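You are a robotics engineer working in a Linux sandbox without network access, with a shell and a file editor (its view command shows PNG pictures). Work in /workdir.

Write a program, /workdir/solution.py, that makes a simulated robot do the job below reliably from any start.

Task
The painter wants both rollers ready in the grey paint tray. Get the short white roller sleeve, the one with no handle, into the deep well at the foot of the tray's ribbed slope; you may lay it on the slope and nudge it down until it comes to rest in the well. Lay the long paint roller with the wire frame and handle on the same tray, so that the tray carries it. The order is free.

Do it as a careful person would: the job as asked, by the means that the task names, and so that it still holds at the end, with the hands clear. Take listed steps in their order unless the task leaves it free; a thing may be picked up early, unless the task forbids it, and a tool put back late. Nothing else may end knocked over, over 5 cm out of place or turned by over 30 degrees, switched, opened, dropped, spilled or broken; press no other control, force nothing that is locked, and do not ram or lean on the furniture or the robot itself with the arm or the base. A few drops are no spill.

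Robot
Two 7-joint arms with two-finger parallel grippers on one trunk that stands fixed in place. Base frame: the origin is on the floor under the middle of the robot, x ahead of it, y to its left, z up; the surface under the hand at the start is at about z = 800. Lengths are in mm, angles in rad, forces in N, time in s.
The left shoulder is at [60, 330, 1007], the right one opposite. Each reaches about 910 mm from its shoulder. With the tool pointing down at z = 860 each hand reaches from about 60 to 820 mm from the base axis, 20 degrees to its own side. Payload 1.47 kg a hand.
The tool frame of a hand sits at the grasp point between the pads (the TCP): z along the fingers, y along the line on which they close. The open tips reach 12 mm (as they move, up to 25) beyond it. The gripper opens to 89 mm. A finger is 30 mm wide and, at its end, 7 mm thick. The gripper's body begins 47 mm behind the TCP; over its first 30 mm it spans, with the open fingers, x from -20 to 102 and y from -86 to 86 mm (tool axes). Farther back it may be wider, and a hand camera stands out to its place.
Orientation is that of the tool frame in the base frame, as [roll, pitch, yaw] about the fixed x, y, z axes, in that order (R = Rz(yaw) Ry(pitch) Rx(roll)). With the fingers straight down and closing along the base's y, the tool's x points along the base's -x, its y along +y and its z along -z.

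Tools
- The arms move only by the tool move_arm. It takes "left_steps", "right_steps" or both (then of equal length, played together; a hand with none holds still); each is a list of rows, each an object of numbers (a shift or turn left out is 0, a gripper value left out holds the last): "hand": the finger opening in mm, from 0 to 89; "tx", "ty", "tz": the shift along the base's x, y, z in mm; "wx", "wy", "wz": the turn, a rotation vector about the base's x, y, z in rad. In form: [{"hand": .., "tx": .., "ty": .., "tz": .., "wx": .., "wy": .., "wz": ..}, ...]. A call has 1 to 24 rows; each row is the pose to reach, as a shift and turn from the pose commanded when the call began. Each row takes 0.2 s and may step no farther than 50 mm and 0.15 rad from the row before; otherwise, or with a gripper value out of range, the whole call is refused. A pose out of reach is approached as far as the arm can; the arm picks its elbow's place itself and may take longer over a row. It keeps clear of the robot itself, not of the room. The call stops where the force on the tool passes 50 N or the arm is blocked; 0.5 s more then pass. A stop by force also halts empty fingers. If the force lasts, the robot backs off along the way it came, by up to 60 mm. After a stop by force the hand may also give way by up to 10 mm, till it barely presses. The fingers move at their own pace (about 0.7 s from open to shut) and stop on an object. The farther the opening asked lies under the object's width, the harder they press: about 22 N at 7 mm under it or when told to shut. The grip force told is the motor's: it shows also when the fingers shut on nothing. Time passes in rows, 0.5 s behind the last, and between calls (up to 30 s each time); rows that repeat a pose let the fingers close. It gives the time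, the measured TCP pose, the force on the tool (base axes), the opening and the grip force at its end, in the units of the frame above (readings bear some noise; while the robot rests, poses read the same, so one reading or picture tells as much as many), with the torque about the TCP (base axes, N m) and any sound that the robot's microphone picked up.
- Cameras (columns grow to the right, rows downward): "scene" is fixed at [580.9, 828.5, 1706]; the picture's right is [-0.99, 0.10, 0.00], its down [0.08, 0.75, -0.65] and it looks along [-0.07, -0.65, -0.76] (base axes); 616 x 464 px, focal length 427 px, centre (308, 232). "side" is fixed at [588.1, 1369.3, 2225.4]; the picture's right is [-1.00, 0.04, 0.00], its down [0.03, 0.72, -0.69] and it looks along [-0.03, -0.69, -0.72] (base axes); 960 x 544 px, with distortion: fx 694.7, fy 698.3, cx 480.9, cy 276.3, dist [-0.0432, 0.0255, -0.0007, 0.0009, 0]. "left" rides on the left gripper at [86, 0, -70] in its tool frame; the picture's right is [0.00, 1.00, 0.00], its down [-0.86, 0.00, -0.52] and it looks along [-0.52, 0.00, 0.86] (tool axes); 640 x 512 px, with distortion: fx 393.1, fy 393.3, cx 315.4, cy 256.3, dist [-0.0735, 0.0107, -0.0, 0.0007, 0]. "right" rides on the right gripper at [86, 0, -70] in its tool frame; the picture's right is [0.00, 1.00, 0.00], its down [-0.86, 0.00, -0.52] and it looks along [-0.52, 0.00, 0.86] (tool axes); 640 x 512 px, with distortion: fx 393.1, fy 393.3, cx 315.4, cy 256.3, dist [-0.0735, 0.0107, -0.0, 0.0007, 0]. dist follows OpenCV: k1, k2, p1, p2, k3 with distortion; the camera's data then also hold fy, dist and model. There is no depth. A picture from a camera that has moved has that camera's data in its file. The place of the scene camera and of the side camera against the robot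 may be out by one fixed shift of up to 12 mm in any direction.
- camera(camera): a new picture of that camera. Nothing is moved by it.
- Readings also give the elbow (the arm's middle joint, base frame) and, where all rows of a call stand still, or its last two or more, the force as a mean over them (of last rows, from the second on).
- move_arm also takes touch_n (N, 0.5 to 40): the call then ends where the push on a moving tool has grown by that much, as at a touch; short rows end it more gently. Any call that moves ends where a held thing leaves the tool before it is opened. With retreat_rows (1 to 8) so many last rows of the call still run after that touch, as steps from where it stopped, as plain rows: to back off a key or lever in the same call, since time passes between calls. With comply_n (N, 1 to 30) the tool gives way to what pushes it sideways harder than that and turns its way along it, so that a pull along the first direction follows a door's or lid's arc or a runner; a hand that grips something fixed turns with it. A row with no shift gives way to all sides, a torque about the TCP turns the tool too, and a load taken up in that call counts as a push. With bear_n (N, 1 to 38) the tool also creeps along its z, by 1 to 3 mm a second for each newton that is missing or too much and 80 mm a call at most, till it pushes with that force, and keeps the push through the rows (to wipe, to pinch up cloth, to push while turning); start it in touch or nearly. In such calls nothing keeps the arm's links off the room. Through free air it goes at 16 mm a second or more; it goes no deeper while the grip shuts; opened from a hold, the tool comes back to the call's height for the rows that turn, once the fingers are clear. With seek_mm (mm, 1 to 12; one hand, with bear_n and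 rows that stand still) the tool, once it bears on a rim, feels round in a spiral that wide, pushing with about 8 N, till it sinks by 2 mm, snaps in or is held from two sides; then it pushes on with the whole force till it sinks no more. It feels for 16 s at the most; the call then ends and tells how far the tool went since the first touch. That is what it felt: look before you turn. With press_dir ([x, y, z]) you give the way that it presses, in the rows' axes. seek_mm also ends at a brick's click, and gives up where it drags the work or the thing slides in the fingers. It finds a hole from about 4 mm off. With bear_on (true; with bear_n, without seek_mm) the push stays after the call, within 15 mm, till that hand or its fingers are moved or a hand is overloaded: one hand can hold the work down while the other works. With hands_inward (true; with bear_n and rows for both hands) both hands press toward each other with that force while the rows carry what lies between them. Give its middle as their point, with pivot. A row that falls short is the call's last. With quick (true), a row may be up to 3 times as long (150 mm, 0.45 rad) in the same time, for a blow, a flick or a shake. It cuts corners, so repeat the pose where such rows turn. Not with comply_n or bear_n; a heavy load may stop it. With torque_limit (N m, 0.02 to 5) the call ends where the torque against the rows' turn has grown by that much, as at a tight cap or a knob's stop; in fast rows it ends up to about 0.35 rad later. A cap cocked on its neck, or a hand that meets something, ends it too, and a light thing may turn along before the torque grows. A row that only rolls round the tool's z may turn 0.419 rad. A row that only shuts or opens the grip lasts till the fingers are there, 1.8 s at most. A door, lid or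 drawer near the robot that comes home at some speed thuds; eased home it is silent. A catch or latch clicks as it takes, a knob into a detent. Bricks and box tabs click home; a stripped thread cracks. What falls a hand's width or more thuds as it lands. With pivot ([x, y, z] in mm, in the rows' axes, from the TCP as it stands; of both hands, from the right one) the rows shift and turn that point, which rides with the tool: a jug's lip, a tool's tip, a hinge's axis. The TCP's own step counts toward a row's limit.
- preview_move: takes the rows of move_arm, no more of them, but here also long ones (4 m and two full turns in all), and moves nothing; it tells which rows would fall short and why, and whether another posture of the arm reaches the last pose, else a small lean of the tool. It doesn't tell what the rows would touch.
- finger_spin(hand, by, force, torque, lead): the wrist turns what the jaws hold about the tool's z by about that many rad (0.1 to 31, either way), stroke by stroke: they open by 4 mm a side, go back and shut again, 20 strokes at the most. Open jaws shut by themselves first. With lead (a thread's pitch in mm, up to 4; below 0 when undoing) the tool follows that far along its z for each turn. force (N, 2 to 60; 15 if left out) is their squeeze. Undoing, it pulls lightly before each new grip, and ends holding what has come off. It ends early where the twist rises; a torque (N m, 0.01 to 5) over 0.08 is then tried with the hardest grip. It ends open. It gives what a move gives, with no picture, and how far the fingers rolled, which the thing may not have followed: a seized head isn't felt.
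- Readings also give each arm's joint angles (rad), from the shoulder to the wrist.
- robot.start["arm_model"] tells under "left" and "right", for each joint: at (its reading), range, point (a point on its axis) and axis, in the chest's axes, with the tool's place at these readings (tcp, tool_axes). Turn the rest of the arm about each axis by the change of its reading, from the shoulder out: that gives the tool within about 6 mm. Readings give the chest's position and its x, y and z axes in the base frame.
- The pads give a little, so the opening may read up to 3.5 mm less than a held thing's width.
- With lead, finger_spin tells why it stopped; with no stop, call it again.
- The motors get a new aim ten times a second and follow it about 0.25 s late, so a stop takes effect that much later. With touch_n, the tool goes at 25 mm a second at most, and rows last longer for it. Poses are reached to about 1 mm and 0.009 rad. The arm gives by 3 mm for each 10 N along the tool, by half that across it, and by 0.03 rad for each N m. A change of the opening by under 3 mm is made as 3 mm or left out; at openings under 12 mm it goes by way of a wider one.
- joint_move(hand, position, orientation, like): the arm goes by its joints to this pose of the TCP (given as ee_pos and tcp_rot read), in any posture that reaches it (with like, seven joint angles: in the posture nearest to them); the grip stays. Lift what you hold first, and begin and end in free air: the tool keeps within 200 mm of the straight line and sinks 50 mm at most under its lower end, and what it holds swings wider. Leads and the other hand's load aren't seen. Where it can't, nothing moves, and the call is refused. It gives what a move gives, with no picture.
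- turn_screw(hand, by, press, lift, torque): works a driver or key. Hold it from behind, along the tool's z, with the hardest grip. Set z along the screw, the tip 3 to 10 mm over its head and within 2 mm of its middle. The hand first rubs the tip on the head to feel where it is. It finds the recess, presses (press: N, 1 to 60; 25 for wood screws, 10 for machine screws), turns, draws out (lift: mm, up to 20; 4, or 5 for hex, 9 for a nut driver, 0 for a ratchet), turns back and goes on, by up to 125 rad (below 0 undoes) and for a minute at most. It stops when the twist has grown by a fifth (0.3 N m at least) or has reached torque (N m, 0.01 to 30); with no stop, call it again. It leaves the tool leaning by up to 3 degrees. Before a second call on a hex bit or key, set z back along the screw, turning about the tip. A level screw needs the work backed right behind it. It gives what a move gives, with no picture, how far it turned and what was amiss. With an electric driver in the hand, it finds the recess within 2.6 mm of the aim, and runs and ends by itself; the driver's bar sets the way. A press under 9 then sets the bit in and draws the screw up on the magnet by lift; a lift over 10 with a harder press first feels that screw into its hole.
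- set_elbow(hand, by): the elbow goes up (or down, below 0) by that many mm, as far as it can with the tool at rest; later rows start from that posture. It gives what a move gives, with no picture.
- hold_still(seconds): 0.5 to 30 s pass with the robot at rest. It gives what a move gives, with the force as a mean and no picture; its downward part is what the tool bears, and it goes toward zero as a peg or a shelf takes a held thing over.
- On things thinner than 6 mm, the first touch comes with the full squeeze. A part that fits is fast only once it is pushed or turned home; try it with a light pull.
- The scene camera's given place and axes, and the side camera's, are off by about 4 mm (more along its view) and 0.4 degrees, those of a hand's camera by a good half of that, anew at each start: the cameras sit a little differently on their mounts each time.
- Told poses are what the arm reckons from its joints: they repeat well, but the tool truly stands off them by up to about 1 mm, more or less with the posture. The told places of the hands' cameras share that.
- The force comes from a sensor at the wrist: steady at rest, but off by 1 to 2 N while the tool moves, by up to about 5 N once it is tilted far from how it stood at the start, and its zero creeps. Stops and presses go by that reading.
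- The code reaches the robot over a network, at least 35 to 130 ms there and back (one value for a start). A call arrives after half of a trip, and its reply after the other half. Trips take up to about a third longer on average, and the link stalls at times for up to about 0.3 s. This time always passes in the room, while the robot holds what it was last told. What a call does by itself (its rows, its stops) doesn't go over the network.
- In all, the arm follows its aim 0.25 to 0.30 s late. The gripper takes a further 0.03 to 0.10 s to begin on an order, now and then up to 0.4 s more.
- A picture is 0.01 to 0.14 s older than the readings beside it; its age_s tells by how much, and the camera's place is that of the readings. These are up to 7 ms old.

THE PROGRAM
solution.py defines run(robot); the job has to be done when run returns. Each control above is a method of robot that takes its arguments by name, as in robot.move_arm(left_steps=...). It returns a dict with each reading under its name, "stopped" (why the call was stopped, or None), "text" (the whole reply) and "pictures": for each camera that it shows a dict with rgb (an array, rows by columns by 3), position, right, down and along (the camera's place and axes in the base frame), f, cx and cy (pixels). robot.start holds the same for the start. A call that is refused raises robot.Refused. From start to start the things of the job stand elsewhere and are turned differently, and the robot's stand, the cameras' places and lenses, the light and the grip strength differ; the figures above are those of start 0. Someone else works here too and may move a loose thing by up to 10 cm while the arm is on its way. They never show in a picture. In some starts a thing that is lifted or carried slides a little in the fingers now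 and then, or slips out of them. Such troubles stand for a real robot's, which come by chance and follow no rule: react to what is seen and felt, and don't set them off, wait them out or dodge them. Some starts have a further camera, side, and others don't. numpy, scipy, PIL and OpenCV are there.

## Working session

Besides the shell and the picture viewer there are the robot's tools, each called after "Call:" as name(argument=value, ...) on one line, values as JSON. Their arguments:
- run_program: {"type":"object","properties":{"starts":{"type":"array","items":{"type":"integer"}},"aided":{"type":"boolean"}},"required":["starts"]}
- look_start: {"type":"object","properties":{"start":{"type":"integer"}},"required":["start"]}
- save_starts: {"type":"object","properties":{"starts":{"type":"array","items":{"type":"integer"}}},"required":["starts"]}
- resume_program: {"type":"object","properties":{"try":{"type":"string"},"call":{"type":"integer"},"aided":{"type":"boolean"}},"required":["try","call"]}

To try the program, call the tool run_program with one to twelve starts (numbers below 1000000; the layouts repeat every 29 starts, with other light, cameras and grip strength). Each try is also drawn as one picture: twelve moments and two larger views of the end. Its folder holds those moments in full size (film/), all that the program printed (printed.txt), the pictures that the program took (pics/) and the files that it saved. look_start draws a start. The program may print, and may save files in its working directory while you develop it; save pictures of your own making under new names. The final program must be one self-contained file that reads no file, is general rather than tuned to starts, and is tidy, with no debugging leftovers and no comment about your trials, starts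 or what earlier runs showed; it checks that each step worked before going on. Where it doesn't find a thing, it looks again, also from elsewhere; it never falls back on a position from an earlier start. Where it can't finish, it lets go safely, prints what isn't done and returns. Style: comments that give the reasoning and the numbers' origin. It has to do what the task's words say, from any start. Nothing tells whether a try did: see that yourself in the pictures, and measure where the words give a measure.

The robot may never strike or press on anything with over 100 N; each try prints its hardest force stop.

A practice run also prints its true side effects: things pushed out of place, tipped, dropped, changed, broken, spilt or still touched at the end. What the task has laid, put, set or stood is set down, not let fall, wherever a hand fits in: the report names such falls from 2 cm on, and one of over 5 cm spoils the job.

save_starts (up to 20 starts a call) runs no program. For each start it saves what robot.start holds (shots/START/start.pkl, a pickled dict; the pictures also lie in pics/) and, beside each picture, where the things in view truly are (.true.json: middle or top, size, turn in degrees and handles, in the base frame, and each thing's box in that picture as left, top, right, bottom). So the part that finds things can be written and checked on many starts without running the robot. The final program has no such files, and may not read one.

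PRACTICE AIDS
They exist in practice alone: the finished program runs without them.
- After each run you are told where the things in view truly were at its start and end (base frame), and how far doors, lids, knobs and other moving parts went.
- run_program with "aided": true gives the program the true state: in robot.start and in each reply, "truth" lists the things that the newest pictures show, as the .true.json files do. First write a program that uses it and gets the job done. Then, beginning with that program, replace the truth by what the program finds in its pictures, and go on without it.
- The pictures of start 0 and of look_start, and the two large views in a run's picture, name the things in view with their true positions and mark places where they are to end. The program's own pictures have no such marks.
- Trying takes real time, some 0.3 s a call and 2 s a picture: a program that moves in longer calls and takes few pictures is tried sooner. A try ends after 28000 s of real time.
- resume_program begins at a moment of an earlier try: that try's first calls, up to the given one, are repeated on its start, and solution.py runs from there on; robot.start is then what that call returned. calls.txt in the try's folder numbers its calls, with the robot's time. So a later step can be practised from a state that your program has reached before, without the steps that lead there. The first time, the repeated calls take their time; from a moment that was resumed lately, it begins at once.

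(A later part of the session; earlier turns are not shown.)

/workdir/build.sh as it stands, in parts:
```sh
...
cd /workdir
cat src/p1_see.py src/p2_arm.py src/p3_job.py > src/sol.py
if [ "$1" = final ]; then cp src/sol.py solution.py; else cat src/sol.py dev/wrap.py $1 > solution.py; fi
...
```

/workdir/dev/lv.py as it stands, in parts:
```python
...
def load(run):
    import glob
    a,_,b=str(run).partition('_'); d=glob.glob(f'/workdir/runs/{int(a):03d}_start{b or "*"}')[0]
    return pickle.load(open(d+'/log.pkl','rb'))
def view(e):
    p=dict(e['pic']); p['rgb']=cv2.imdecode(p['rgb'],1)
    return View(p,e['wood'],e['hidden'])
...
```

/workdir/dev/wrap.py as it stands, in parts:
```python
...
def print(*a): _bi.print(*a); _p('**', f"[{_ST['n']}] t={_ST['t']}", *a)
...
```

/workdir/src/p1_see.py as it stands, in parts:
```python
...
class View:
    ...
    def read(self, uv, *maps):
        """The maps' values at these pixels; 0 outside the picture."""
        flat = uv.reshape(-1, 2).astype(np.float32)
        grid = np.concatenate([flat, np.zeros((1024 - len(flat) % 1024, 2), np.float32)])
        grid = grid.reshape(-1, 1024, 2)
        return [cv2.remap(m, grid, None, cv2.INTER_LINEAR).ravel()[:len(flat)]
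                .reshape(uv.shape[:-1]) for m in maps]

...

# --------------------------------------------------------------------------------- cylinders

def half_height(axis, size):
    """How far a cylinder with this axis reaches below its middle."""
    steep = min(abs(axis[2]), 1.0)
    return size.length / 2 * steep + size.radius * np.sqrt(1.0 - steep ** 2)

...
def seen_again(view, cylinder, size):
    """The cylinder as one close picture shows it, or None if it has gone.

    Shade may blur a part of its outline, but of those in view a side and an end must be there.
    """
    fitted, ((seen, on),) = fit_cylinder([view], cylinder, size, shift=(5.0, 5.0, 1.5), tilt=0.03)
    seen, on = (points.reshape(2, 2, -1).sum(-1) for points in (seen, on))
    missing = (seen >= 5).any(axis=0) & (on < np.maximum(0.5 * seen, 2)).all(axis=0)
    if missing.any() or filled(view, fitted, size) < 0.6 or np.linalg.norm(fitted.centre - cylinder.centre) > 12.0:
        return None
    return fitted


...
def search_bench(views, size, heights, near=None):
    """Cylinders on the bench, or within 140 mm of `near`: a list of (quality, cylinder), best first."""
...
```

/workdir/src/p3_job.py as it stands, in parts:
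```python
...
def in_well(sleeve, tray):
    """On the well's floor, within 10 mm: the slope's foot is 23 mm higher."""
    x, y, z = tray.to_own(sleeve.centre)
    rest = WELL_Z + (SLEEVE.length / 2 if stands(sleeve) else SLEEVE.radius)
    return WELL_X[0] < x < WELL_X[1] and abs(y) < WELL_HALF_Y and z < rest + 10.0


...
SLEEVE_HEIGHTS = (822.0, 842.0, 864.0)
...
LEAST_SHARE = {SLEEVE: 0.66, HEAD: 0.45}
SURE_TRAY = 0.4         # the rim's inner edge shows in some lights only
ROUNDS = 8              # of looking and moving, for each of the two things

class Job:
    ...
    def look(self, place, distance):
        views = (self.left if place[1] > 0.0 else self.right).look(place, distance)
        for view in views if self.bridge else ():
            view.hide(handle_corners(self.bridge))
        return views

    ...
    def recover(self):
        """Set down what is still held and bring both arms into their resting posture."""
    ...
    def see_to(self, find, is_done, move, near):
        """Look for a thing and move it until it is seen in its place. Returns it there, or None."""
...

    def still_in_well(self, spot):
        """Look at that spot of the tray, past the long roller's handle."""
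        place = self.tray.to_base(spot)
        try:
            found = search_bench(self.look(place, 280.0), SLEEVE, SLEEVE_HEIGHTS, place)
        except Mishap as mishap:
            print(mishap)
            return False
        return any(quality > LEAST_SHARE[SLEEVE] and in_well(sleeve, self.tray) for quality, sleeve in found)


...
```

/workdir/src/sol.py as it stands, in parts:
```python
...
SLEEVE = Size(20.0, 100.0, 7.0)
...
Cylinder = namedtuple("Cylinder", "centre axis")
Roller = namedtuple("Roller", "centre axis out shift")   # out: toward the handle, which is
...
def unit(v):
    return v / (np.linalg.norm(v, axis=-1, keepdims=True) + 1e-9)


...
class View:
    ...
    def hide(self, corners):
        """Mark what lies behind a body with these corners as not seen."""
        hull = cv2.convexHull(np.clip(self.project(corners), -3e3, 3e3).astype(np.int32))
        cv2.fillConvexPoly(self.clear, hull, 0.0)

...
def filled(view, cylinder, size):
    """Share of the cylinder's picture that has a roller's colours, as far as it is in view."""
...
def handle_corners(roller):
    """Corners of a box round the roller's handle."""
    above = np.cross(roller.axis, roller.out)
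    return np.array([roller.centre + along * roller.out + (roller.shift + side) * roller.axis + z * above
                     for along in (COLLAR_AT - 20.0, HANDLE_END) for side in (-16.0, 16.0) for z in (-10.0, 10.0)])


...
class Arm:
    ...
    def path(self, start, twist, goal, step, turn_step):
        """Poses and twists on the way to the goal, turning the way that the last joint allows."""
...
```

```bash
cd /workdir && cat dev/lv.py; python3 dev/lv.py 015_start0 /tmp/a.png 2 31 32 47 48; for s in 7 4 5; do echo == $s; cat runs/015_start$s/dev.txt | cut -c1-190; done
```

```text
"""load logged views: python3 dev/lv.py run out.png ncols i j k"""
import sys, pickle, cv2, numpy as np
sys.path.insert(0,'/workdir/src'); 
import sol
from sol import *
def load(run):
    import glob
    a,_,b=str(run).partition('_'); d=glob.glob(f'/workdir/runs/{int(a):03d}_start{b or "*"}')[0]
    return pickle.load(open(d+'/log.pkl','rb'))
def view(e):
    p=dict(e['pic']); p['rgb']=cv2.imdecode(p['rgb'],1)
    return View(p,e['wood'],e['hidden'])
def truth(e,name):
    for t in e['truth'] or []:
        if t['name']==name and 'centre' in t: return t
def draw(im,v,pts,col):
    for u in v.project(pts): 
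        if np.all(np.abs(u)<3000): cv2.circle(im,(int(round(u[0])),int(round(u[1]))),1,col,-1)
def bgr(v,gain=1.4): return np.clip(v.picture['rgb'][:,:,::-1]*gain,0,255).astype(np.uint8).copy()
def montage(ims,n,out):
    while len(ims)%n: ims.append(np.zeros_like(ims[0]))
    cv2.imwrite(out,np.vstack([np.hstack(ims[i:i+n]) for i in range(0,len(ims),n)]))
if __name__=='__main__':
    L=load(sys.argv[1]); ims=[]
    for i in sys.argv[4:]:
        v=view(L[int(i)]); im=bgr(v); cv2.putText(im,'V'+i,(5,20),0,0.7,(0,255,0),2)
        cs,_=cv2.findContours((v.clear<0.5).astype(np.uint8),0,1); cv2.drawContours(im,cs,-1,(0,0,255),1)
        ims.append(im)
    montage(ims,int(sys.argv[3]),sys.argv[2])
== 7
   V0 [4] t=8.7 truth sleeve[663,-386,850]y-68t0 roller[723,324,829]y-59t0 tray[342,284,832]y86t0
  search_bench [6] (V0,V1) ((1.00,([662,-387,850],[0.0,0.0,1.0]))) next ((0.48,[811,-157,849]))
  search_bench [10] (V2,V3) ((1.00,([662,-387,850],[-0.0,0.0,1.0]))) next ((0.20,[765,-442,822]))
  search_tray [12] V4(0.73,Tray(344.1,280.0,86.1))
  choose [13] right(0.00,([662,-387,885],z[0.0,-0.0,-1.0]x[1.0,-0.09,0.0]),74.00)
  take [20] ([662,-387,850],[-0.0,0.0,1.0]) open 32.4
** DROP ('ls', 1, 0.3) 12
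   [31] HEARD thud
** [31] t=51.4 the left hand lost what it held
   V7 [36] t=60.6 truth sleeve[410,34,820]y-2t90 roller[723,324,829]y-59t0 tray[342,284,832]y86t0
  search_bench [38] (V7,V8) ((0.96,([410,30,825],[0.03,1.0,-0.02]))) next ((0.51,[567,59,837]))
  search_bench [42] (V9,V10) ((1.00,([409,30,822],[0.03,1.0,-0.01]))) next ((0.44,[555,57,840]))
  search_tray [44] V11(0.89,Tray(343.1,279.4,86.1)) local (0.89,Tray(343.1,279.5,86.2))
  choose [45] left(0.04,([409,30,829],z[-0.0,-0.01,-1.0]x[-0.03,-1.0,0.01]),56.00)
  take [52] ([409,32,822],[0.03,1.0,-0.01]) open 32.4
   V14 [58] t=94.5 truth sleeve[288,183,945]y86t90 roller[723,324,829]y-59t0 tray[342,284,832]y86t0
  search_tray [58] V14(0.67,Tray(341.7,284.0,85.9)) local (0.66,Tray(341.5,284.0,85.9))
   [61] t=101.7 STOP  row 8 (left hand): the force on the tool changed  [289.4, 182.8, 833.7] [583.9, -51.7, 1138.2] 32.4 88.8
  lay [63] ([289,183,832],z[0.0,-0.0,-1.0]x[1.0,-0.07,0.0]) dz 1.7
   V15 [67] t=109.8 truth sleeve[288,183,824]y86t90 roller[723,324,829]y-59t0 tray[343,283,833]y86t0
  search_bench [69] (V15,V16) ((1.00,([288,179,825],[1.0,-0.06,0.01]))) next ()
  search_bench [73] (V17,V18) ((1.00,([287,179,824],[1.0,-0.06,-0.01]))) next ()
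  search_tray [75] V19(0.88,Tray(344.4,278.9,86.2)) local (0.88,Tray(344.4,278.9,86.2))
  search_bench [79] (V20,V21) ((0.93,([791,221,831],[0.86,0.52,0.01]))) next ((0.27,[723,180,834]))
  search_bench [83] (V22,V23) ((0.96,([791,221,829],[0.86,0.52,-0.01]))) next ((0.25,[919,193,826]))
  find_handle [83] (0.83,([791,221,829],[0.86,0.52,-0.01],[-0.52,0.85,-0.06],-6.00))
  choose [84] left(0.83,([790,220,833],z[0.3,0.18,-0.94]x[0.8,0.49,0.34]),78.00)
  take [91] ([791,221,829],[0.86,0.52,-0.01]) open 57.6
   [92] t=147.6 STOP  row 5 (left hand): the held thing left the tool;  [789.7, 220.8, 967.9] [420.4, -360.1, 1150.4] 0.0 88.8
** [92] t=147.6 the left hand lost what it held
   V26 [96] t=153.2 truth sleeve[288,183,824]y86t90 roller[733,327,829]y-58t0 tray[343,283,833]y86t0
  search_bench [98] (V26,V27) ((0.96,([803,224,831],[0.85,0.53,-0.02]))) next ((0.29,[877,271,834]))
  search_bench [102] (V28,V29) ((0.98,([802,224,830],[0.85,0.53,-0.01]))) next ((0.27,[924,194,827]))
  find_handle [102] (0.84,([802,224,830],[0.85,0.53,-0.01],[-0.53,0.85,-0.06],-6.00))
  choose [103] left(1.21,([744,307,829],z[0.03,-0.05,-1.0]x[0.53,-0.85,0.06]),36.00)
  take [110] ([802,226,830],[0.85,0.53,-0.01]) open 5.6
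   [111] t=177.6 STOP  row 5 (left hand): the held thing left the tool;  [743.0, 308.8, 949.8] [420.2, -360.0, 1150.6] 0.0 88.8
** [111] t=177.6 the left hand lost what it held
   V32 [115] t=184.6 truth sleeve[288,183,824]y86t90 roller[738,324,829]y-55t0 tray[343,283,833]y86t0
  search_bench [117] (V32,V33) ((0.86,([814,227,831],[0.82,0.58,-0.0]))) next ((0.30,[933,204,848]))
  search_bench [121] (V34,V35) ((0.90,([813,226,831],[0.81,0.58,-0.0]))) next ((0.30,[939,205,825]))
  find_handle [121] (0.83,([813,226,831],[0.81,0.58,-0.0],[-0.58,0.81,-0.06],-5.33))
  choose [122] left(0.95,([812,225,835],z[0.37,0.27,-0.89]x[0.72,0.52,0.46]),78.00)
  take [129] ([814,226,831],[0.81,0.58,-0.0]) open 57.6
** DROP ('lr', 3, 0.5) 5
** [130] t=208.5 the left hand lost what it held
   V38 [134] t=214.7 truth sleeve[288,183,824]y86t90 roller[751,317,829]y-53t0 tray[343,283,833]y86t0
  search_bench [136] (V38,V39) ((0.73,([829,221,831],[0.8,0.6,-0.01]))) next ()
  search_bench [140] (V40,V41) ((0.76,([829,222,832],[0.8,0.6,-0.01]))) next ((0.34,[885,264,834]))
  find_handle [140] (0.75,([829,222,832],[0.8,0.6,-0.01],[-0.6,0.8,-0.06],-9.00))
  choose [141] left(1.07,([826,220,837],z[0.45,0.33,-0.83]x[0.66,0.5,0.56]),78.00)
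** [146] t=237.4 the thing isn't where it was seen
  search_bench [152] (V44,V45) ((0.78,([829,221,830],[0.8,0.6,0.01]))) next ((0.34,[885,263,830]))
  search_bench [156] (V46,V47) ((0.77,([829,221,830],[0.8,0.6,-0.01]))) next ()
  find_handle [156] (0.73,([829,221,830],[0.8,0.6,-0.01],[-0.6,0.8,-0.06],-8.00))
  choose [157] left(1.07,([826,219,836],z[0.44,0.33,-0.83]x[0.67,0.5,0.55]),78.00)
  take [164] ([830,222,830],[0.8,0.6,-0.01]) open 57.6
   [165] t=272.7 STOP  row 5 (left hand): the held thing left the tool;  [827.3, 219.2, 952.9] [420.3, -360.0, 1150.3] 0.0 88.8
** [165] t=272.7 the left hand lost what it held
   V50 [169] t=279.9 truth sleeve[288,183,824]y86t90 roller[756,313,829]y-53t0 tray[343,283,833]y86t0
  search_bench [171] (V50,V51) ((0.78,([834,217,831],[0.8,0.6,0.0]))) next ((0.32,[893,261,833]))
  search_bench [175] (V52,V53) ((0.74,([834,217,831],[0.8,0.6,-0.0]))) next ((0.34,[890,259,833]))
  find_handle [175] (0.74,([834,217,831],[0.8,0.6,-0.0],[-0.59,0.8,-0.06],-8.67))
  choose [176] left(1.32,([766,294,833],z[0.11,-0.14,-0.98]x[0.59,-0.79,0.18]),36.00)
  take [183] ([833,218,831],[0.8,0.6,-0.0]) open 6.4
   V56 [194] t=329.3 truth sleeve[288,183,824]y86t90 roller[350,229,985]y87t11 tray[343,283,833]y86t0
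  search_tray [194] V56(0.64,Tray(344.0,283.1,85.9)) local (0.62,Tray(344.0,283.1,85.9))
   [197] t=336.3 STOP  row 8 (left hand): the force on the tool changed  [351.9, 246.4, 883.3] [515.0, -94.0, 1139.3] 6.0 88.8
  lay [199] ([351,247,884],z[-0.0,0.09,-1.0]x[0.07,0.99,0.09]) dz -0.2
   V57 [203] t=346.6 truth sleeve[289,183,824]y86t90 roller[350,228,882]y86t6 tray[344,283,832]y86t0
  search_bench [205] (V57,V58) ((1.00,([353,344,867],[-1.0,0.07,0.0]))) next ((0.34,[425,340,865]))
  search_bench [209] (V59,V60) ((1.00,([354,344,869],[-1.0,0.07,-0.01]))) next ((0.34,[444,338,868]))
  find_handle [209] (0.95,([354,344,869],[-1.0,0.07,-0.01],[-0.07,-1.0,0.05],-5.54))
  search_tray [211] V61(0.89,Tray(345.3,278.6,86.2)) local (0.86,Tray(345.4,278.6,86.2))
  search_bench [215] (V62,V63) ((1.00,([288,179,823],[1.0,-0.06,-0.0]))) next ()
** [217] t=367.2 Both rollers are seen in their places.
== 4
   V0 [4] t=9.3 truth sleeve[642,-399,850]y-86t0 roller[703,334,829]y-94t0 tray[351,351,832]y-85t0
  search_bench [6] (V0,V1) ((1.00,([645,-397,849],[0.01,-0.0,1.0]))) next ((0.45,[788,-160,855]))
  search_bench [10] (V2,V3) ((0.96,([645,-398,848],[0.0,-0.0,1.0]))) next ((0.17,[742,-441,824]))
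  search_tray [12] V4(0.96,Tray(351.6,352.8,-85.1))
  choose [13] right(0.00,([645,-398,883],z[-0.0,0.0,-1.0]x[0.99,-0.12,-0.0]),74.00)
  take [20] ([644,-398,848],[0.0,-0.0,1.0]) open 32.4
** DROP ('rs', 3, 0.5) 3
   [24] HEARD thud
** [24] t=38.7 the right hand lost what it held
   V7 [28] t=45.1 truth sleeve[399,-106,832]y144t88 roller[703,334,829]y-94t0 tray[351,351,832]y-85t0
  search_bench [30] (V7,V8) ((0.99,([400,-102,833],[0.53,0.85,-0.0]))) next ((0.42,[519,49,837]))
  search_bench [34] (V9,V10) ((0.96,([400,-103,831],[0.53,0.85,0.0]))) next ()
  choose [37] left(0.07,([400,-103,839],z[0.0,0.0,-1.0]x[-0.53,-0.85,-0.0]),56.00)
  take [44] ([401,-104,831],[0.53,0.85,0.0]) open 32.4
   V13 [51] t=81.4 truth sleeve[298,448,947]y-90t88 roller[703,334,829]y-94t0 tray[351,351,832]y-85t0
  search_tray [51] V13(0.96,Tray(345.3,355.6,-84.8)) local (0.96,Tray(345.3,355.5,-84.8))
   [54] t=88.7 STOP  row 9 (left hand): the force on the tool changed  [295.9, 448.9, 832.8] [522.5, -20.6, 1139.3] 32.4 88.8
  lay [56] ([295,448,832],z[0.0,0.0,-1.0]x[1.0,0.09,0.0]) dz 0.8
   V14 [60] t=97.1 truth sleeve[298,449,824]y-85t90 roller[703,334,829]y-94t0 tray[351,351,833]y-85t0
  search_bench [62] (V14,V15) ((1.00,([299,450,824],[1.0,0.08,0.02]))) next ((0.42,[638,231,825]))
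  search_bench [66] (V16,V17) ((1.00,([299,450,822],[1.0,0.08,0.01]))) next ()
  search_tray [68] V18(0.97,Tray(351.8,353.6,-85.1)) local (0.97,Tray(351.8,353.5,-85.1))
  search_bench [72] (V19,V20) ((0.96,([699,215,829],[-1.0,0.08,-0.01]))) next ((0.21,[612,222,829]))
  search_bench [76] (V21,V22) ((0.95,([700,215,829],[-1.0,0.07,-0.01]))) next ((0.29,[784,209,830]))
  find_handle [76] (0.83,([700,215,829],[-1.0,0.07,-0.01],[0.07,1.0,-0.01],4.00))
  choose [77] left(0.00,([700,215,833],z[0.01,-0.0,-1.0]x[1.0,-0.07,0.01]),78.00)
  take [84] ([700,215,829],[-1.0,0.07,-0.01]) open 57.6
   [85] t=135.0 STOP  row 4 (left hand): the held thing left the tool;  [699.8, 214.7, 946.1] [420.0, -360.0, 1149.6] 0.0 88.8
** [85] t=135.0 the left hand lost what it held
   V25 [89] t=140.9 truth sleeve[298,449,824]y-85t90 roller[705,330,829]y-96t0 tray[351,351,833]y-85t0
  search_bench [91] (V25,V26) ((0.96,([698,212,829],[-0.99,0.11,-0.01]))) next ((0.27,[788,202,828]))
  search_bench [95] (V27,V28) ((0.98,([698,211,829],[-0.99,0.1,-0.0]))) next ((0.29,[782,203,829]))
  find_handle [95] (0.85,([698,211,829],[-0.99,0.1,-0.0],[0.1,0.99,-0.05],5.00))
  choose [96] left(0.42,([723,209,833],z[0.0,-0.0,-1.0]x[0.99,-0.1,0.0]),78.00)
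  take [103] ([698,211,829],[-0.99,0.1,-0.0]) open 57.6
** DROP ('lr', 2, 0.3) 5
** [104] t=164.8 the left hand lost what it held
   V31 [108] t=170.3 truth sleeve[298,449,824]y-85t90 roller[703,331,829]y-95t0 tray[351,351,833]y-85t0
  search_bench [110] (V31,V32) ((0.94,([698,212,829],[-1.0,0.08,-0.0]))) next ((0.27,[626,219,830]))
  search_bench [114] (V33,V34) ((0.96,([698,212,829],[-1.0,0.09,-0.01]))) next ((0.30,[775,206,831]))
  find_handle [114] (0.85,([698,212,829],[-1.0,0.09,-0.01],[0.09,1.0,-0.02],4.00))
  choose [115] left(0.42,([673,215,833],z[0.01,-0.0,-1.0]x[1.0,-0.09,0.01]),78.00)
  take [122] ([698,212,829],[-1.0,0.09,-0.01]) open 57.6
   [123] t=192.3 STOP  row 5 (left hand): the held thing left the tool;  [672.8, 214.1, 964.7] [420.1, -359.8, 1149.7] 0.0 88.8
** [123] t=192.3 the left hand lost what it held
   V37 [127] t=198.7 truth sleeve[298,449,824]y-85t90 roller[708,341,829]y-96t0 tray[351,351,833]y-85t0
  search_bench [129] (V37,V38) ((0.97,([701,223,828],[-0.99,0.11,-0.0]))) next ((0.37,[773,215,829]))
  search_bench [133] (V39,V40) ((0.96,([700,223,828],[-0.99,0.11,-0.0]))) next ((0.36,[771,215,829]))
  find_handle [133] (0.91,([700,223,828],[-0.99,0.11,-0.0],[0.11,0.99,-0.05],4.00))
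  choose [134] left(0.60,([697,223,834],z[0.57,-0.06,-0.82]x[0.82,-0.09,0.57]),78.00)
  take [141] ([700,222,828],[-0.99,0.11,-0.0]) open 57.6
   V43 [147] t=230.6 truth sleeve[298,449,824]y-85t90 roller[342,403,987]y-85t5 tray[351,351,833]y-85t0
  search_tray [147] V43(0.77,Tray(346.3,354.3,-85.1)) local (0.77,Tray(346.1,354.5,-85.0))
   [150] t=238.2 STOP  row 9 (left hand): the force on the tool changed  [354.5, 282.9, 873.9] [522.5, -19.2, 1138.5] 57.6 88.8
  lay [152] ([354,284,877],z[0.56,0.12,-0.82]x[0.83,0.02,0.56]) dz -3.5
   V44 [156] t=245.9 truth sleeve[299,449,824]y-85t90 roller[342,403,882]y-85t6 tray[352,351,833]y-85t0
  search_bench [158] (V44,V45) ((1.00,([359,286,870],[1.0,0.09,-0.0]))) next ()
  search_bench [162] (V46,V47) ((1.00,([359,286,870],[1.0,0.09,0.01]))) next ()
  find_handle [162] (0.74,([359,286,870],[1.0,0.09,0.01],[-0.09,1.0,0.04],-5.50))
  search_tray [164] V48(0.94,Tray(352.9,353.6,-85.0)) local (0.94,Tray(352.9,353.6,-85.0))
  search_bench [168] (V49,V50) ((0.93,([300,450,822],[1.0,0.08,0.0]))) next ()
** [170] t=263.8 Both rollers are seen in their places.
== 5
   V0 [4] t=9.7 truth sleeve[647,-499,850]y72t0 roller[757,211,829]y-81t0 tray[401,253,832]y-180t0
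  search_bench [6] (V0,V1) ((1.00,([650,-500,853],[0.01,-0.0,1.0]))) next ((0.54,[842,-211,845]))
  search_bench [10] (V2,V3) ((1.00,([650,-502,850],[-0.0,-0.0,1.0]))) next ((0.15,[781,-553,821]))
  search_tray [12] V4(0.74,Tray(401.4,253.1,-179.3))
  choose [13] right(0.00,([650,-502,885],z[0.0,0.0,-1.0]x[0.96,-0.28,0.0]),74.00)
  take [20] ([650,-502,850],[-0.0,-0.0,1.0]) open 33.2
   [21] t=32.9 STOP  row 5 (right hand): the held thing left the tool; [367.8, 338.7, 1246.5] [650.4, -502.4, 1014.5] 88.8 0.0
** [21] t=32.9 the right hand lost what it held
   V7 [26] t=38.7 truth sleeve[648,-500,850]y68t0 roller[757,211,829]y-81t0 tray[401,253,832]y-180t0
  search_bench [28] (V7,V8) ((1.00,([651,-503,851],[0.0,-0.0,1.0]))) next ((0.41,[454,-486,863]))
  search_bench [32] (V9,V10) ((0.99,([651,-503,851],[-0.0,-0.0,1.0]))) next ((0.17,[782,-552,816]))
  choose [33] right(0.24,([651,-503,886],z[0.0,0.0,-1.0]x[0.87,0.49,0.0]),74.00)
  take [40] ([651,-501,851],[-0.0,-0.0,1.0]) open 34.0
** DROP ('rs', 2, 0.12) 5
** [41] t=59.3 the right hand lost what it held
   V13 [45] t=64.2 truth sleeve[648,-501,850]y68t0 roller[757,211,829]y-81t0 tray[401,253,832]y-180t0
  search_bench [47] (V13,V14) ((1.00,([651,-503,851],[0.0,-0.0,1.0]))) next ((0.21,[439,-476,848]))
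  search_bench [51] (V15,V16) ((1.00,([651,-503,851],[-0.0,-0.0,1.0]))) next ((0.15,[782,-552,816]))
  choose [52] right(0.24,([651,-503,886],z[0.0,0.0,-1.0]x[0.47,-0.88,-0.0]),74.00)
  take [59] ([650,-504,851],[-0.0,-0.0,1.0]) open 33.6
** DROP ('ls', 1, 0.5) 10
** [69] t=107.2 the left hand lost what it held
   V19 [74] t=116.2 truth sleeve[415,3,820]y175t90 roller[757,211,829]y-81t0 tray[401,253,833]y-180t0
  search_bench [76] (V19,V20) ((0.95,([416,4,824],[0.1,0.99,0.11]))) next ()
  search_bench [80] (V21,V22) ((1.00,([416,3,821],[0.09,1.0,0.01]))) next ((0.12,[553,-24,844]))
  search_tray [82] V23(0.80,Tray(401.6,254.7,-179.8)) local (0.79,Tray(401.6,254.6,-179.8))
  choose [83] left(0.04,([416,3,829],z[0.0,0.01,-1.0]x[-0.09,-1.0,-0.01]),56.00)
  take [90] ([416,3,821],[0.09,1.0,0.01]) open 33.2
   V26 [96] t=150.9 truth sleeve[501,303,945]y179t91 roller[757,211,829]y-81t0 tray[401,253,833]y-180t0
  search_tray [96] V26(0.74,Tray(399.0,256.8,179.6)) local (0.68,Tray(399.1,256.0,-180.2))
   [99] t=158.2 STOP  row 8 (left hand): the force on the tool changed  [499.4, 304.1, 833.6] [572.2, -118.1, 1139.2] 33.2 88.4
  lay [101] ([499,304,832],z[0.0,0.01,-1.0]x[-0.01,-1.0,-0.01]) dz 1.1
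   V27 [105] t=168.3 truth sleeve[499,304,824]y179t90 roller[757,211,829]y-81t0 tray[401,253,833]y-180t0
  search_bench [107] (V27,V28) ((0.96,([500,305,823],[0.02,1.0,0.05]))) next ((0.35,[607,-1,845]))
  search_bench [111] (V29,V30) ((0.99,([500,306,823],[0.01,1.0,-0.01]))) next ()
  search_tray [113] V31(0.79,Tray(402.5,254.3,-179.8)) local (0.78,Tray(402.5,254.2,180.2))
  search_bench [117] (V32,V33) ((0.97,([781,94,829],[0.99,0.15,0.01]))) next ((0.35,[696,82,830]))
  search_bench [121] (V34,V35) ((0.96,([781,95,830],[0.99,0.15,-0.0]))) next ()
  find_handle [121] (0.93,([781,95,830],[0.99,0.15,-0.0],[-0.15,0.99,-0.06],-5.33))
  choose [122] left(0.46,([780,94,834],z[0.35,0.05,-0.94]x[0.93,0.14,0.35]),78.00)
  take [129] ([781,95,830],[0.99,0.15,-0.0]) open 57.6
   [130] t=205.5 STOP  row 5 (left hand): the held thing left the tool;  [780.1, 93.7, 966.5] [420.2, -359.7, 1150.4] 0.0 88.4
** [130] t=205.5 the left hand lost what it held
   V38 [134] t=211.9 truth sleeve[499,304,824]y179t90 roller[755,219,829]y-79t0 tray[401,253,833]y-180t0
  search_bench [136] (V38,V39) ((0.98,([786,103,829],[0.98,0.2,-0.0]))) next ((0.26,[865,119,831]))
  search_bench [140] (V40,V41) ((0.99,([786,103,829],[0.98,0.2,-0.0]))) next ()
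  find_handle [140] (0.85,([786,103,829],[0.98,0.2,-0.0],[-0.2,0.98,-0.05],-5.00))
  choose [141] left(0.77,([760,98,833],z[0.23,0.05,-0.97]x[0.95,0.19,0.24]),78.00)
  take [148] ([786,103,829],[0.98,0.2,-0.0]) open 57.6
   [149] t=239.6 STOP  row 5 (left hand): the held thing left the tool;  [751.1, 100.6, 977.9] [420.4, -359.7, 1150.3] 0.0 88.4
** [149] t=239.6 the left hand lost what it held
   V44 [153] t=245.9 truth sleeve[499,304,824]y179t90 roller[760,207,829]y-78t0 tray[401,253,833]y-180t0
  search_bench [155] (V44,V45) ((0.96,([792,92,830],[0.98,0.21,-0.0]))) next ((0.31,[878,110,830]))
  search_bench [159] (V46,V47) ((0.96,([792,92,830],[0.98,0.21,0.0]))) next ((0.27,[723,76,830]))
  find_handle [159] (0.88,([792,92,830],[0.98,0.21,0.0],[-0.21,0.98,-0.06],-6.00))
  choose [160] left(0.99,([815,96,833],z[0.45,0.1,-0.89]x[0.87,0.19,0.46]),78.00)
  take [167] ([792,91,830],[0.98,0.21,0.0]) open 57.6
   V50 [177] t=292.8 truth sleeve[499,304,824]y179t90 roller[453,260,970]y180t8 tray[401,253,833]y-180t0
  search_tray [177] V50(0.65,Tray(401.3,256.7,180.2)) local (0.62,Tray(401.5,256.7,-179.8))
   [180] t=299.6 STOP  row 7 (left hand): the force on the tool changed  [332.7, 233.2, 893.4] [573.3, -118.6, 1138.0] 57.2 88.4
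   [181] t=301.4 STOP  row 4 (left hand): the force on the tool changed  [334.4, 234.6, 876.3] [573.2, -118.6, 1138.1] 57.2 88.4
  lay [183] ([331,233,876],z[0.09,-0.46,-0.88]x[-0.04,-0.89,0.46]) dz 0.7
   V51 [187] t=310.7 truth sleeve[498,305,824]y179t90 roller[456,263,882]y180t6 tray[401,254,833]y-180t0
  search_bench [189] (V51,V52) ((0.99,([338,259,870],[0.0,1.0,0.01]))) next ()
  search_bench [193] (V53,V54) ((0.99,([338,259,868],[0.0,1.0,-0.01]))) next ()
  find_handle [193] (0.71,([338,259,868],[0.0,1.0,-0.01],[1.0,-0.0,0.05],6.62))
  search_tray [195] V55(0.79,Tray(401.6,255.0,-179.8)) local (0.76,Tray(401.6,255.0,180.2))
  search_bench [199] (V56,V57) ((0.90,([499,307,817],[-0.0,1.0,0.03]))) next ()
** [201] t=330.4 Both rollers are seen in their places.Traceback (most recent call last):
  File "/workdir/dev/lv.py", line 24, in <module>
    L=load(sys.argv[1]); ims=[]
  File "/workdir/dev/lv.py", line 8, in load
    a,_,b=str(run).partition('_'); d=glob.glob(f'/workdir/runs/{int(a):03d}_start{b or "*"}')[0]
                                     ~~~~~~~~~~~~~~~~~~~~~~~~~~~~~~~~~~~~~~~~~~~~~~~~~~~~~~~~^^^
IndexError: list index out of range
```

View /tmp/a.png

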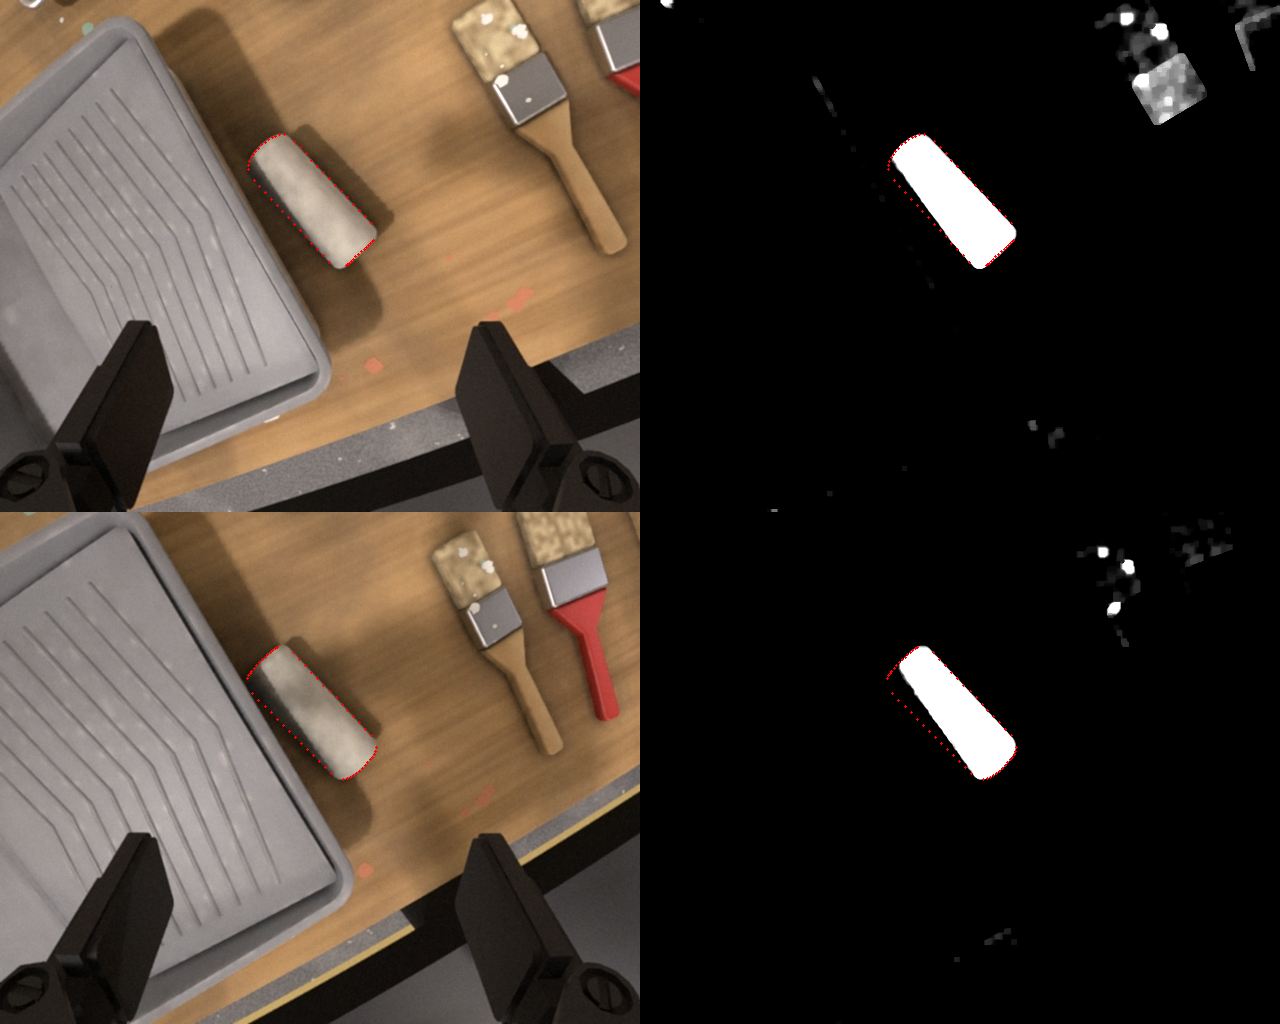

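```bash
cd /workdir && python3 dev/lv.py 15_0 /tmp/a.png 2 31 32 47 48; grep -c "left the tool" runs/*/dev.txt | grep -v ":0"; ls runs | sed 's/_start/ /' | awk '{a[$1]=a[$1]" "$2} END{for(k in a) print k, a[k]}' | sort
```

```text
runs/013_start27/dev.txt:1
runs/013_start28/dev.txt:2
runs/015_start4/dev.txt:2
runs/015_start5/dev.txt:3
runs/015_start7/dev.txt:3
003  4
004  0
005  4
006  1
007  1
008  1
009  0 14 20 4 7 9
010  0 15 9
011  10 12 13 15 18 2 3 9
012  121
013  11 121 16 19 22 23 27 28 6 8
014  1 17 21 24 25 26
015  0 14 20 24 4 5 7
```

View /tmp/a.png

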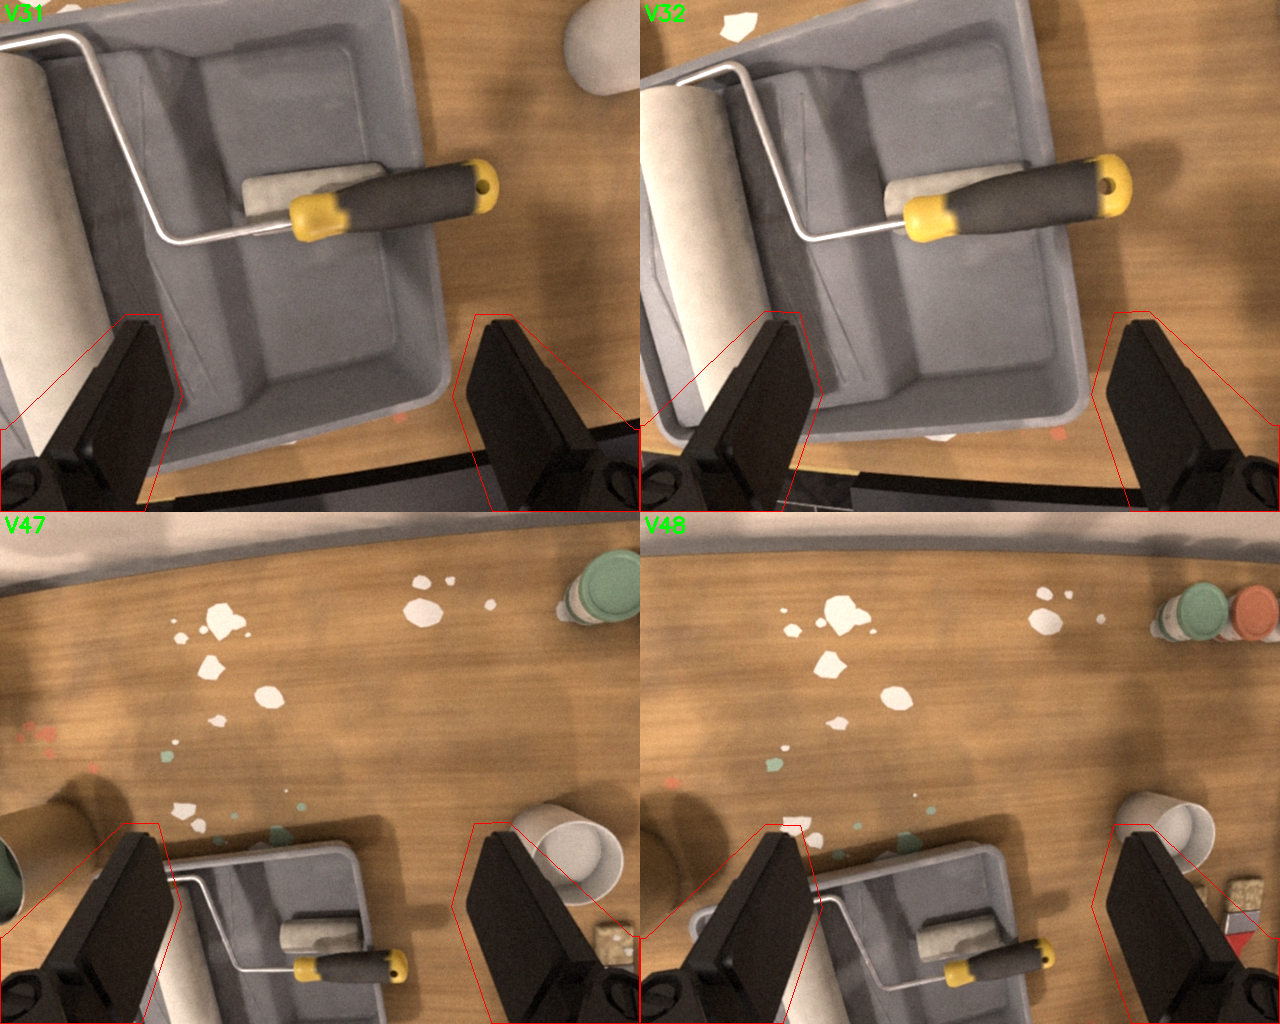

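```bash
cd /workdir && for d in 003_start4 005_start4 009_start4 009_start7 013_start27 013_start28; do echo == $d; grep -E "\*\*|take|choose|STOP|HEARD" runs/$d/dev.txt 2>/dev/null| cut -c1-170; done; ls runs/015_start4; sed -n 80,90p runs/015_start4/calls.txt | cut -c1-400
```

```text
== 003_start4
== 005_start4
== 009_start4
== 009_start7
== 013_start27
  choose [13] right(0.00,([650,-394,884],z[0.0,-0.0,-1.0]x[0.99,-0.11,0.0]),74.00)
  take [20] ([649,-394,849],[-0.0,0.0,1.0]) open 32.5
   [38] t=65.7 STOP  row 8 (left hand): the force on the tool changed  [328.6, 305.6, 840.6] [601.5, -83.7, 1138.7] 31.9 88.7
  choose [61] left(0.27,([765,199,837],z[0.11,-0.02,-0.99]x[0.98,-0.13,0.11]),78.00)
  take [68] ([766,199,833],[-0.99,0.13,0.0]) open 57.7
   [69] t=110.2 STOP  row 5 (left hand): the held thing left the tool;  [748.5, 202.4, 961.1] [419.7, -359.8, 1149.8] 0.0 88.7
** [69] t=110.2 the left hand lost what it held
  choose [80] left(0.70,([738,201,836],z[0.11,-0.02,-0.99]x[0.98,-0.15,0.11]),78.00)
  take [87] ([763,198,832],[-0.99,0.15,0.01]) open 57.7
   [100] t=160.9 STOP  row 7 (left hand): the force on the tool changed  [505.0, 274.1, 896.3] [603.9, -83.2, 1139.2] 57.1 88.7
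   [101] t=162.6 STOP  row 4 (left hand): the force on the tool changed  [503.5, 273.8, 878.8] [603.7, -83.2, 1139.2] 57.1 88.7
** [121] t=191.0 Both rollers are seen in their places.
== 013_start28
  choose [13] right(0.00,([694,-439,887],z[-0.0,-0.0,-1.0]x[0.99,-0.17,-0.0]),74.00)
  take [20] ([694,-440,852],[0.0,0.0,1.0]) open 32.8
   [21] t=31.9 STOP  row 5 (right hand): the held thing left the tool; [368.2, 338.8, 1247.6] [694.7, -439.8, 1017.2] 88.8 0.0
   [21] HEARD thud
** [21] t=31.9 the right hand lost what it held
  choose [33] right(0.24,([695,-438,887],z[-0.0,0.0,-1.0]x[0.81,0.59,-0.0]),74.00)
  take [40] ([696,-438,852],[0.0,-0.0,1.0]) open 32.8
   [56] t=95.5 STOP  row 9 (left hand): the force on the tool changed  [389.8, 324.8, 835.1] [582.4, -100.5, 1138.8] 32.8 88.8
  choose [79] left(0.62,([852,212,834],z[0.46,0.07,-0.89]x[0.88,0.12,0.46]),78.00)
  take [86] ([854,213,831],[0.99,0.14,0.0]) open 57.6
   [87] t=140.7 STOP  row 5 (left hand): the held thing left the tool;  [842.0, 213.6, 978.1] [420.1, -359.7, 1149.8] 0.0 88.8
** [87] t=140.7 the left hand lost what it held
  choose [98] left(0.74,([870,199,835],z[0.55,0.11,-0.83]x[0.81,0.16,0.56]),78.00)
  take [105] ([874,200,830],[0.98,0.19,-0.01]) open 58.0
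   [116] t=195.9 STOP  row 9 (left hand): the force on the tool changed  [562.2, 296.3, 883.2] [344.2, -84.4, 1139.5] 57.6 88.8
** [136] t=226.1 Both rollers are seen in their places.
calls.txt
dev.txt
film
film.png
log.pkl
pics
printed.txt
solution.py
80 126.1 s camera
81 128.8 s move_arm
82 128.8 s camera
83 131.6 s move_arm
84 133.4 s move_arm
85 135.0 s move_arm
86 137.1 s move_arm
87 139.1 s joint_move
88 140.9 s move_arm
89 141.0 s camera
90 143.2 s move_arm
```

```bash
cd /workdir && for d in 003_start4 005_start4 009_start4 009_start7 009_start14 009_start20 009_start9 010_start0 010_start15 010_start9; do echo == $d; grep -iE "lost|left the tool|drop|slip" runs/$d/printed.txt | cut -c1-170; done; for d in runs/014*; do echo == $d; grep -E "\*\*|left the tool" $d/dev.txt | cut -c1-120; done
```

```text
== 003_start4
== 005_start4
STOP stopped in row 4 (left hand): the held thing left the tool; the commanded pose i [693.3, 213.7, 876.6]
STOP stopped in row 6 (left hand): the held thing left the tool; the commanded pose i [734.9, 173.5, 919.5]
STOP stopped in row 6 (left hand): the held thing left the tool; the commanded pose i [760.3, 328.1, 900.7]
== 009_start4
== 009_start7
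   [21] t=32.1 STOP stopped in row 22 (right hand): the held thing left the tool; the commanded [368.2, 338.3, 1246.8] [554.3, -121.0, 989.7] 88.8 0.0
the right hand lost what it held
== 009_start14
== 009_start20
== 009_start9
== 010_start0
== 010_start15
== 010_start9
== runs/014_start1
** DROP ('rs', 2, 0.6) 22
** [23] t=37.6 the right hand lost what it held
** [78] t=121.6 the thing isn't where it was seen
** DROP ('lr', 2, 0.7) 11
** [98] t=156.4 the left hand lost what it held
** [146] t=227.5 Both rollers are seen in their places.
== runs/014_start17
** DROP ('rs', 2, 0.05) 22
** [23] t=31.8 the right hand lost what it held
** DROP ('lr', 2, 0.5) 13
** [89] t=135.7 the left hand lost what it held
** [138] t=207.4 Both rollers are seen in their places.
== runs/014_start21
** DROP ('rs', 2, 0.35) 22
** [23] t=35.2 the right hand lost what it held
** DROP ('lr', 3, 0.5) 6
** [90] t=140.5 the left hand lost what it held
** [139] t=219.3 Both rollers are seen in their places.
== runs/014_start24
** DROP ('rs', 2, 0.15) 22
** [23] t=35.4 the right hand lost what it held
** DROP ('ls', 1, 0.4) 17
** [52] t=89.1 the left hand lost what it held
** [71] t=115.1 the hand met something on its way down
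** [127] t=184.3 the sleeve wasn't found
** [179] t=247.4 the sleeve wasn't found
** [231] t=312.0 the sleeve wasn't found
** [287] t=377.9 the sleeve wasn't found
** [339] t=443.3 the sleeve wasn't found
** [355] t=469.0 the thing isn't where it was seen
** [393] t=527.9 the long roller wasn't found
** [430] t=587.7 the long roller wasn't found
** [467] t=643.8 the long roller wasn't found
** [504] t=704.2 the long roller wasn't found
** [541] t=760.9 the long roller wasn't found
** [578] t=822.7 the long roller wasn't found
** [615] t=884.8 the long roller wasn't found
** [616] t=889.7 Not done: the sleeve isn't seen in the tray's well.
** [616] t=889.7 Not done: the long roller isn't seen on the tray.
== runs/014_start25
** DROP ('rs', 2, 0.2) 22
** [23] t=36.9 the right hand lost what it held
** DROP ('ls', 1, 0.75) 15
** [52] t=91.3 the left hand lost what it held
** [71] t=119.4 the hand met something on its way down
** [128] t=210.9 Both rollers are seen in their places.
== runs/014_start26
** DROP ('ls', 2, 0.9) 2
** [32] t=58.2 the left hand lost what it held
** [90] t=142.3 the thing isn't where it was seen
** DROP ('lr', 3, 0.9) 1
** [115] t=188.6 the left hand lost what it held
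** [165] t=264.6 Both rollers are seen in their places.
```

```bash
cd /workdir && cat > /tmp/t.py <<'E'
import sys; sys.path.insert(0,'/workdir/dev')
from lv import *
L=load('15_0')
sl=Cylinder(np.array([472.,310,825]),unit(np.array([-0.07,1,0.02])))
ro=Roller(np.array([438.,477,873]),unit(np.array([.99,.13,.01])),unit(np.array([.13,-.99,.07])),6.44)
for i in (31,32,35,36):
    v=view(L[i]); v.hide(handle_corners(ro))
    print(i,[round(filled(v,sl._replace(centre=sl.centre+d),SLEEVE),2) for d in ([0,0,0],[4,0,0],[-4,0,0],[0,4,0],[0,-4,0],[-60,0,0],[-25,0,0])])
E
python3 /tmp/t.py
```

```text
31 [0.86, 1.0, 0.69, 0.88, 0.82, 0.0, 0.03]
32 [1.0, 1.0, 1.0, 1.0, 1.0, 0.0, 0.01]
35 [0.83, 1.0, 0.67, 0.86, 0.83, 0.0, 0.05]
36 [1.0, 1.0, 1.0, 0.66, 1.0, 0.0, 0.01]
```

```bash
cd /workdir && cp -r src src_v3 && python3 - <<'E'
p='src/p3_job.py'; s=open(p).read()
old=s[s.index("    def still_in_well(self, spot):"):]
new='''    def still_in_well(self, sleeve):
        """Look past the long roller's handle at where the sleeve was last seen."""
        try:
            views = self.look(sleeve.centre, 280.0)
        except Mishap as mishap:
            print(mishap)
            return False
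        # Right under the handle its outline is hidden, but what shows of its place must be fleece.
        if all(filled(view, sleeve, SLEEVE) > LEAST_FILL for view in views) and in_well(sleeve, self.tray):
            return True
        return any(quality > LEAST_SHARE[SLEEVE] and in_well(found, self.tray)
                   for quality, found in search_bench(views, SLEEVE, SLEEVE_HEIGHTS, sleeve.centre))


def run(robot):
    job = Job(robot)
    job.recover()
    sleeve_near = roller_near = None
    for _ in range(2):
        # The sleeve comes first, as the long roller's handle will bridge the well.
        sleeve = job.see_to(job.find_sleeve, in_well, job.move_sleeve, sleeve_near)
        job.bridge = None
        roller = job.bridge = job.see_to(job.find_roller, on_tray, job.move_roller, roller_near)
        if sleeve is None or job.still_in_well(sleeve):
            break
        sleeve_near, roller_near, sleeve = sleeve.centre, roller and roller.centre, None
    job.recover()
    if sleeve is None:
        print("Not done: the sleeve isn't seen in the tray's well.")
    if roller is None:
        print("Not done: the long roller isn't seen on the tray.")
    if sleeve and roller:
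        print("Both rollers are seen in their places.")
'''
s=s.replace(old,new)
s=s.replace("ROUNDS = 8              # of looking","ROUNDS = 12             # of looking")
open(p,'w').write(s)
p='src/p1_see.py'; s=open(p).read()
s=s.replace('''    if missing.any() or filled(view, fitted, size) < 0.6 or np.linalg.norm(fitted.centre - cylinder.centre) > 12.0:
        return None
''','''    moved = np.linalg.norm(fitted.centre - cylinder.centre) > 12.0
    if missing.any() or moved or filled(view, fitted, size) < LEAST_FILL:
        return None
''')
s=s.replace('''# --------------------------------------------------------------------------------- cylinders

def half_height''','''# --------------------------------------------------------------------------------- cylinders

LEAST_FILL = 0.6        # of a roller's picture; up to a third of it may lie in deep shade


def half_height''')
open(p,'w').write(s)
E
./build.sh final; awk 'length>110{print FILENAME": "FNR": "length}' solution.py; python3 -m pyflakes solution.py 2>&1 | head; wc solution.py
```

```text
solution.py: 188: 114
solution.py: 344: 113
solution.py: 367: 115
solution.py: 374: 113
solution.py: 447: 111
solution.py: 811: 111
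python3.13: No module named pyflakes
 1211  7545 59699 solution.py
```

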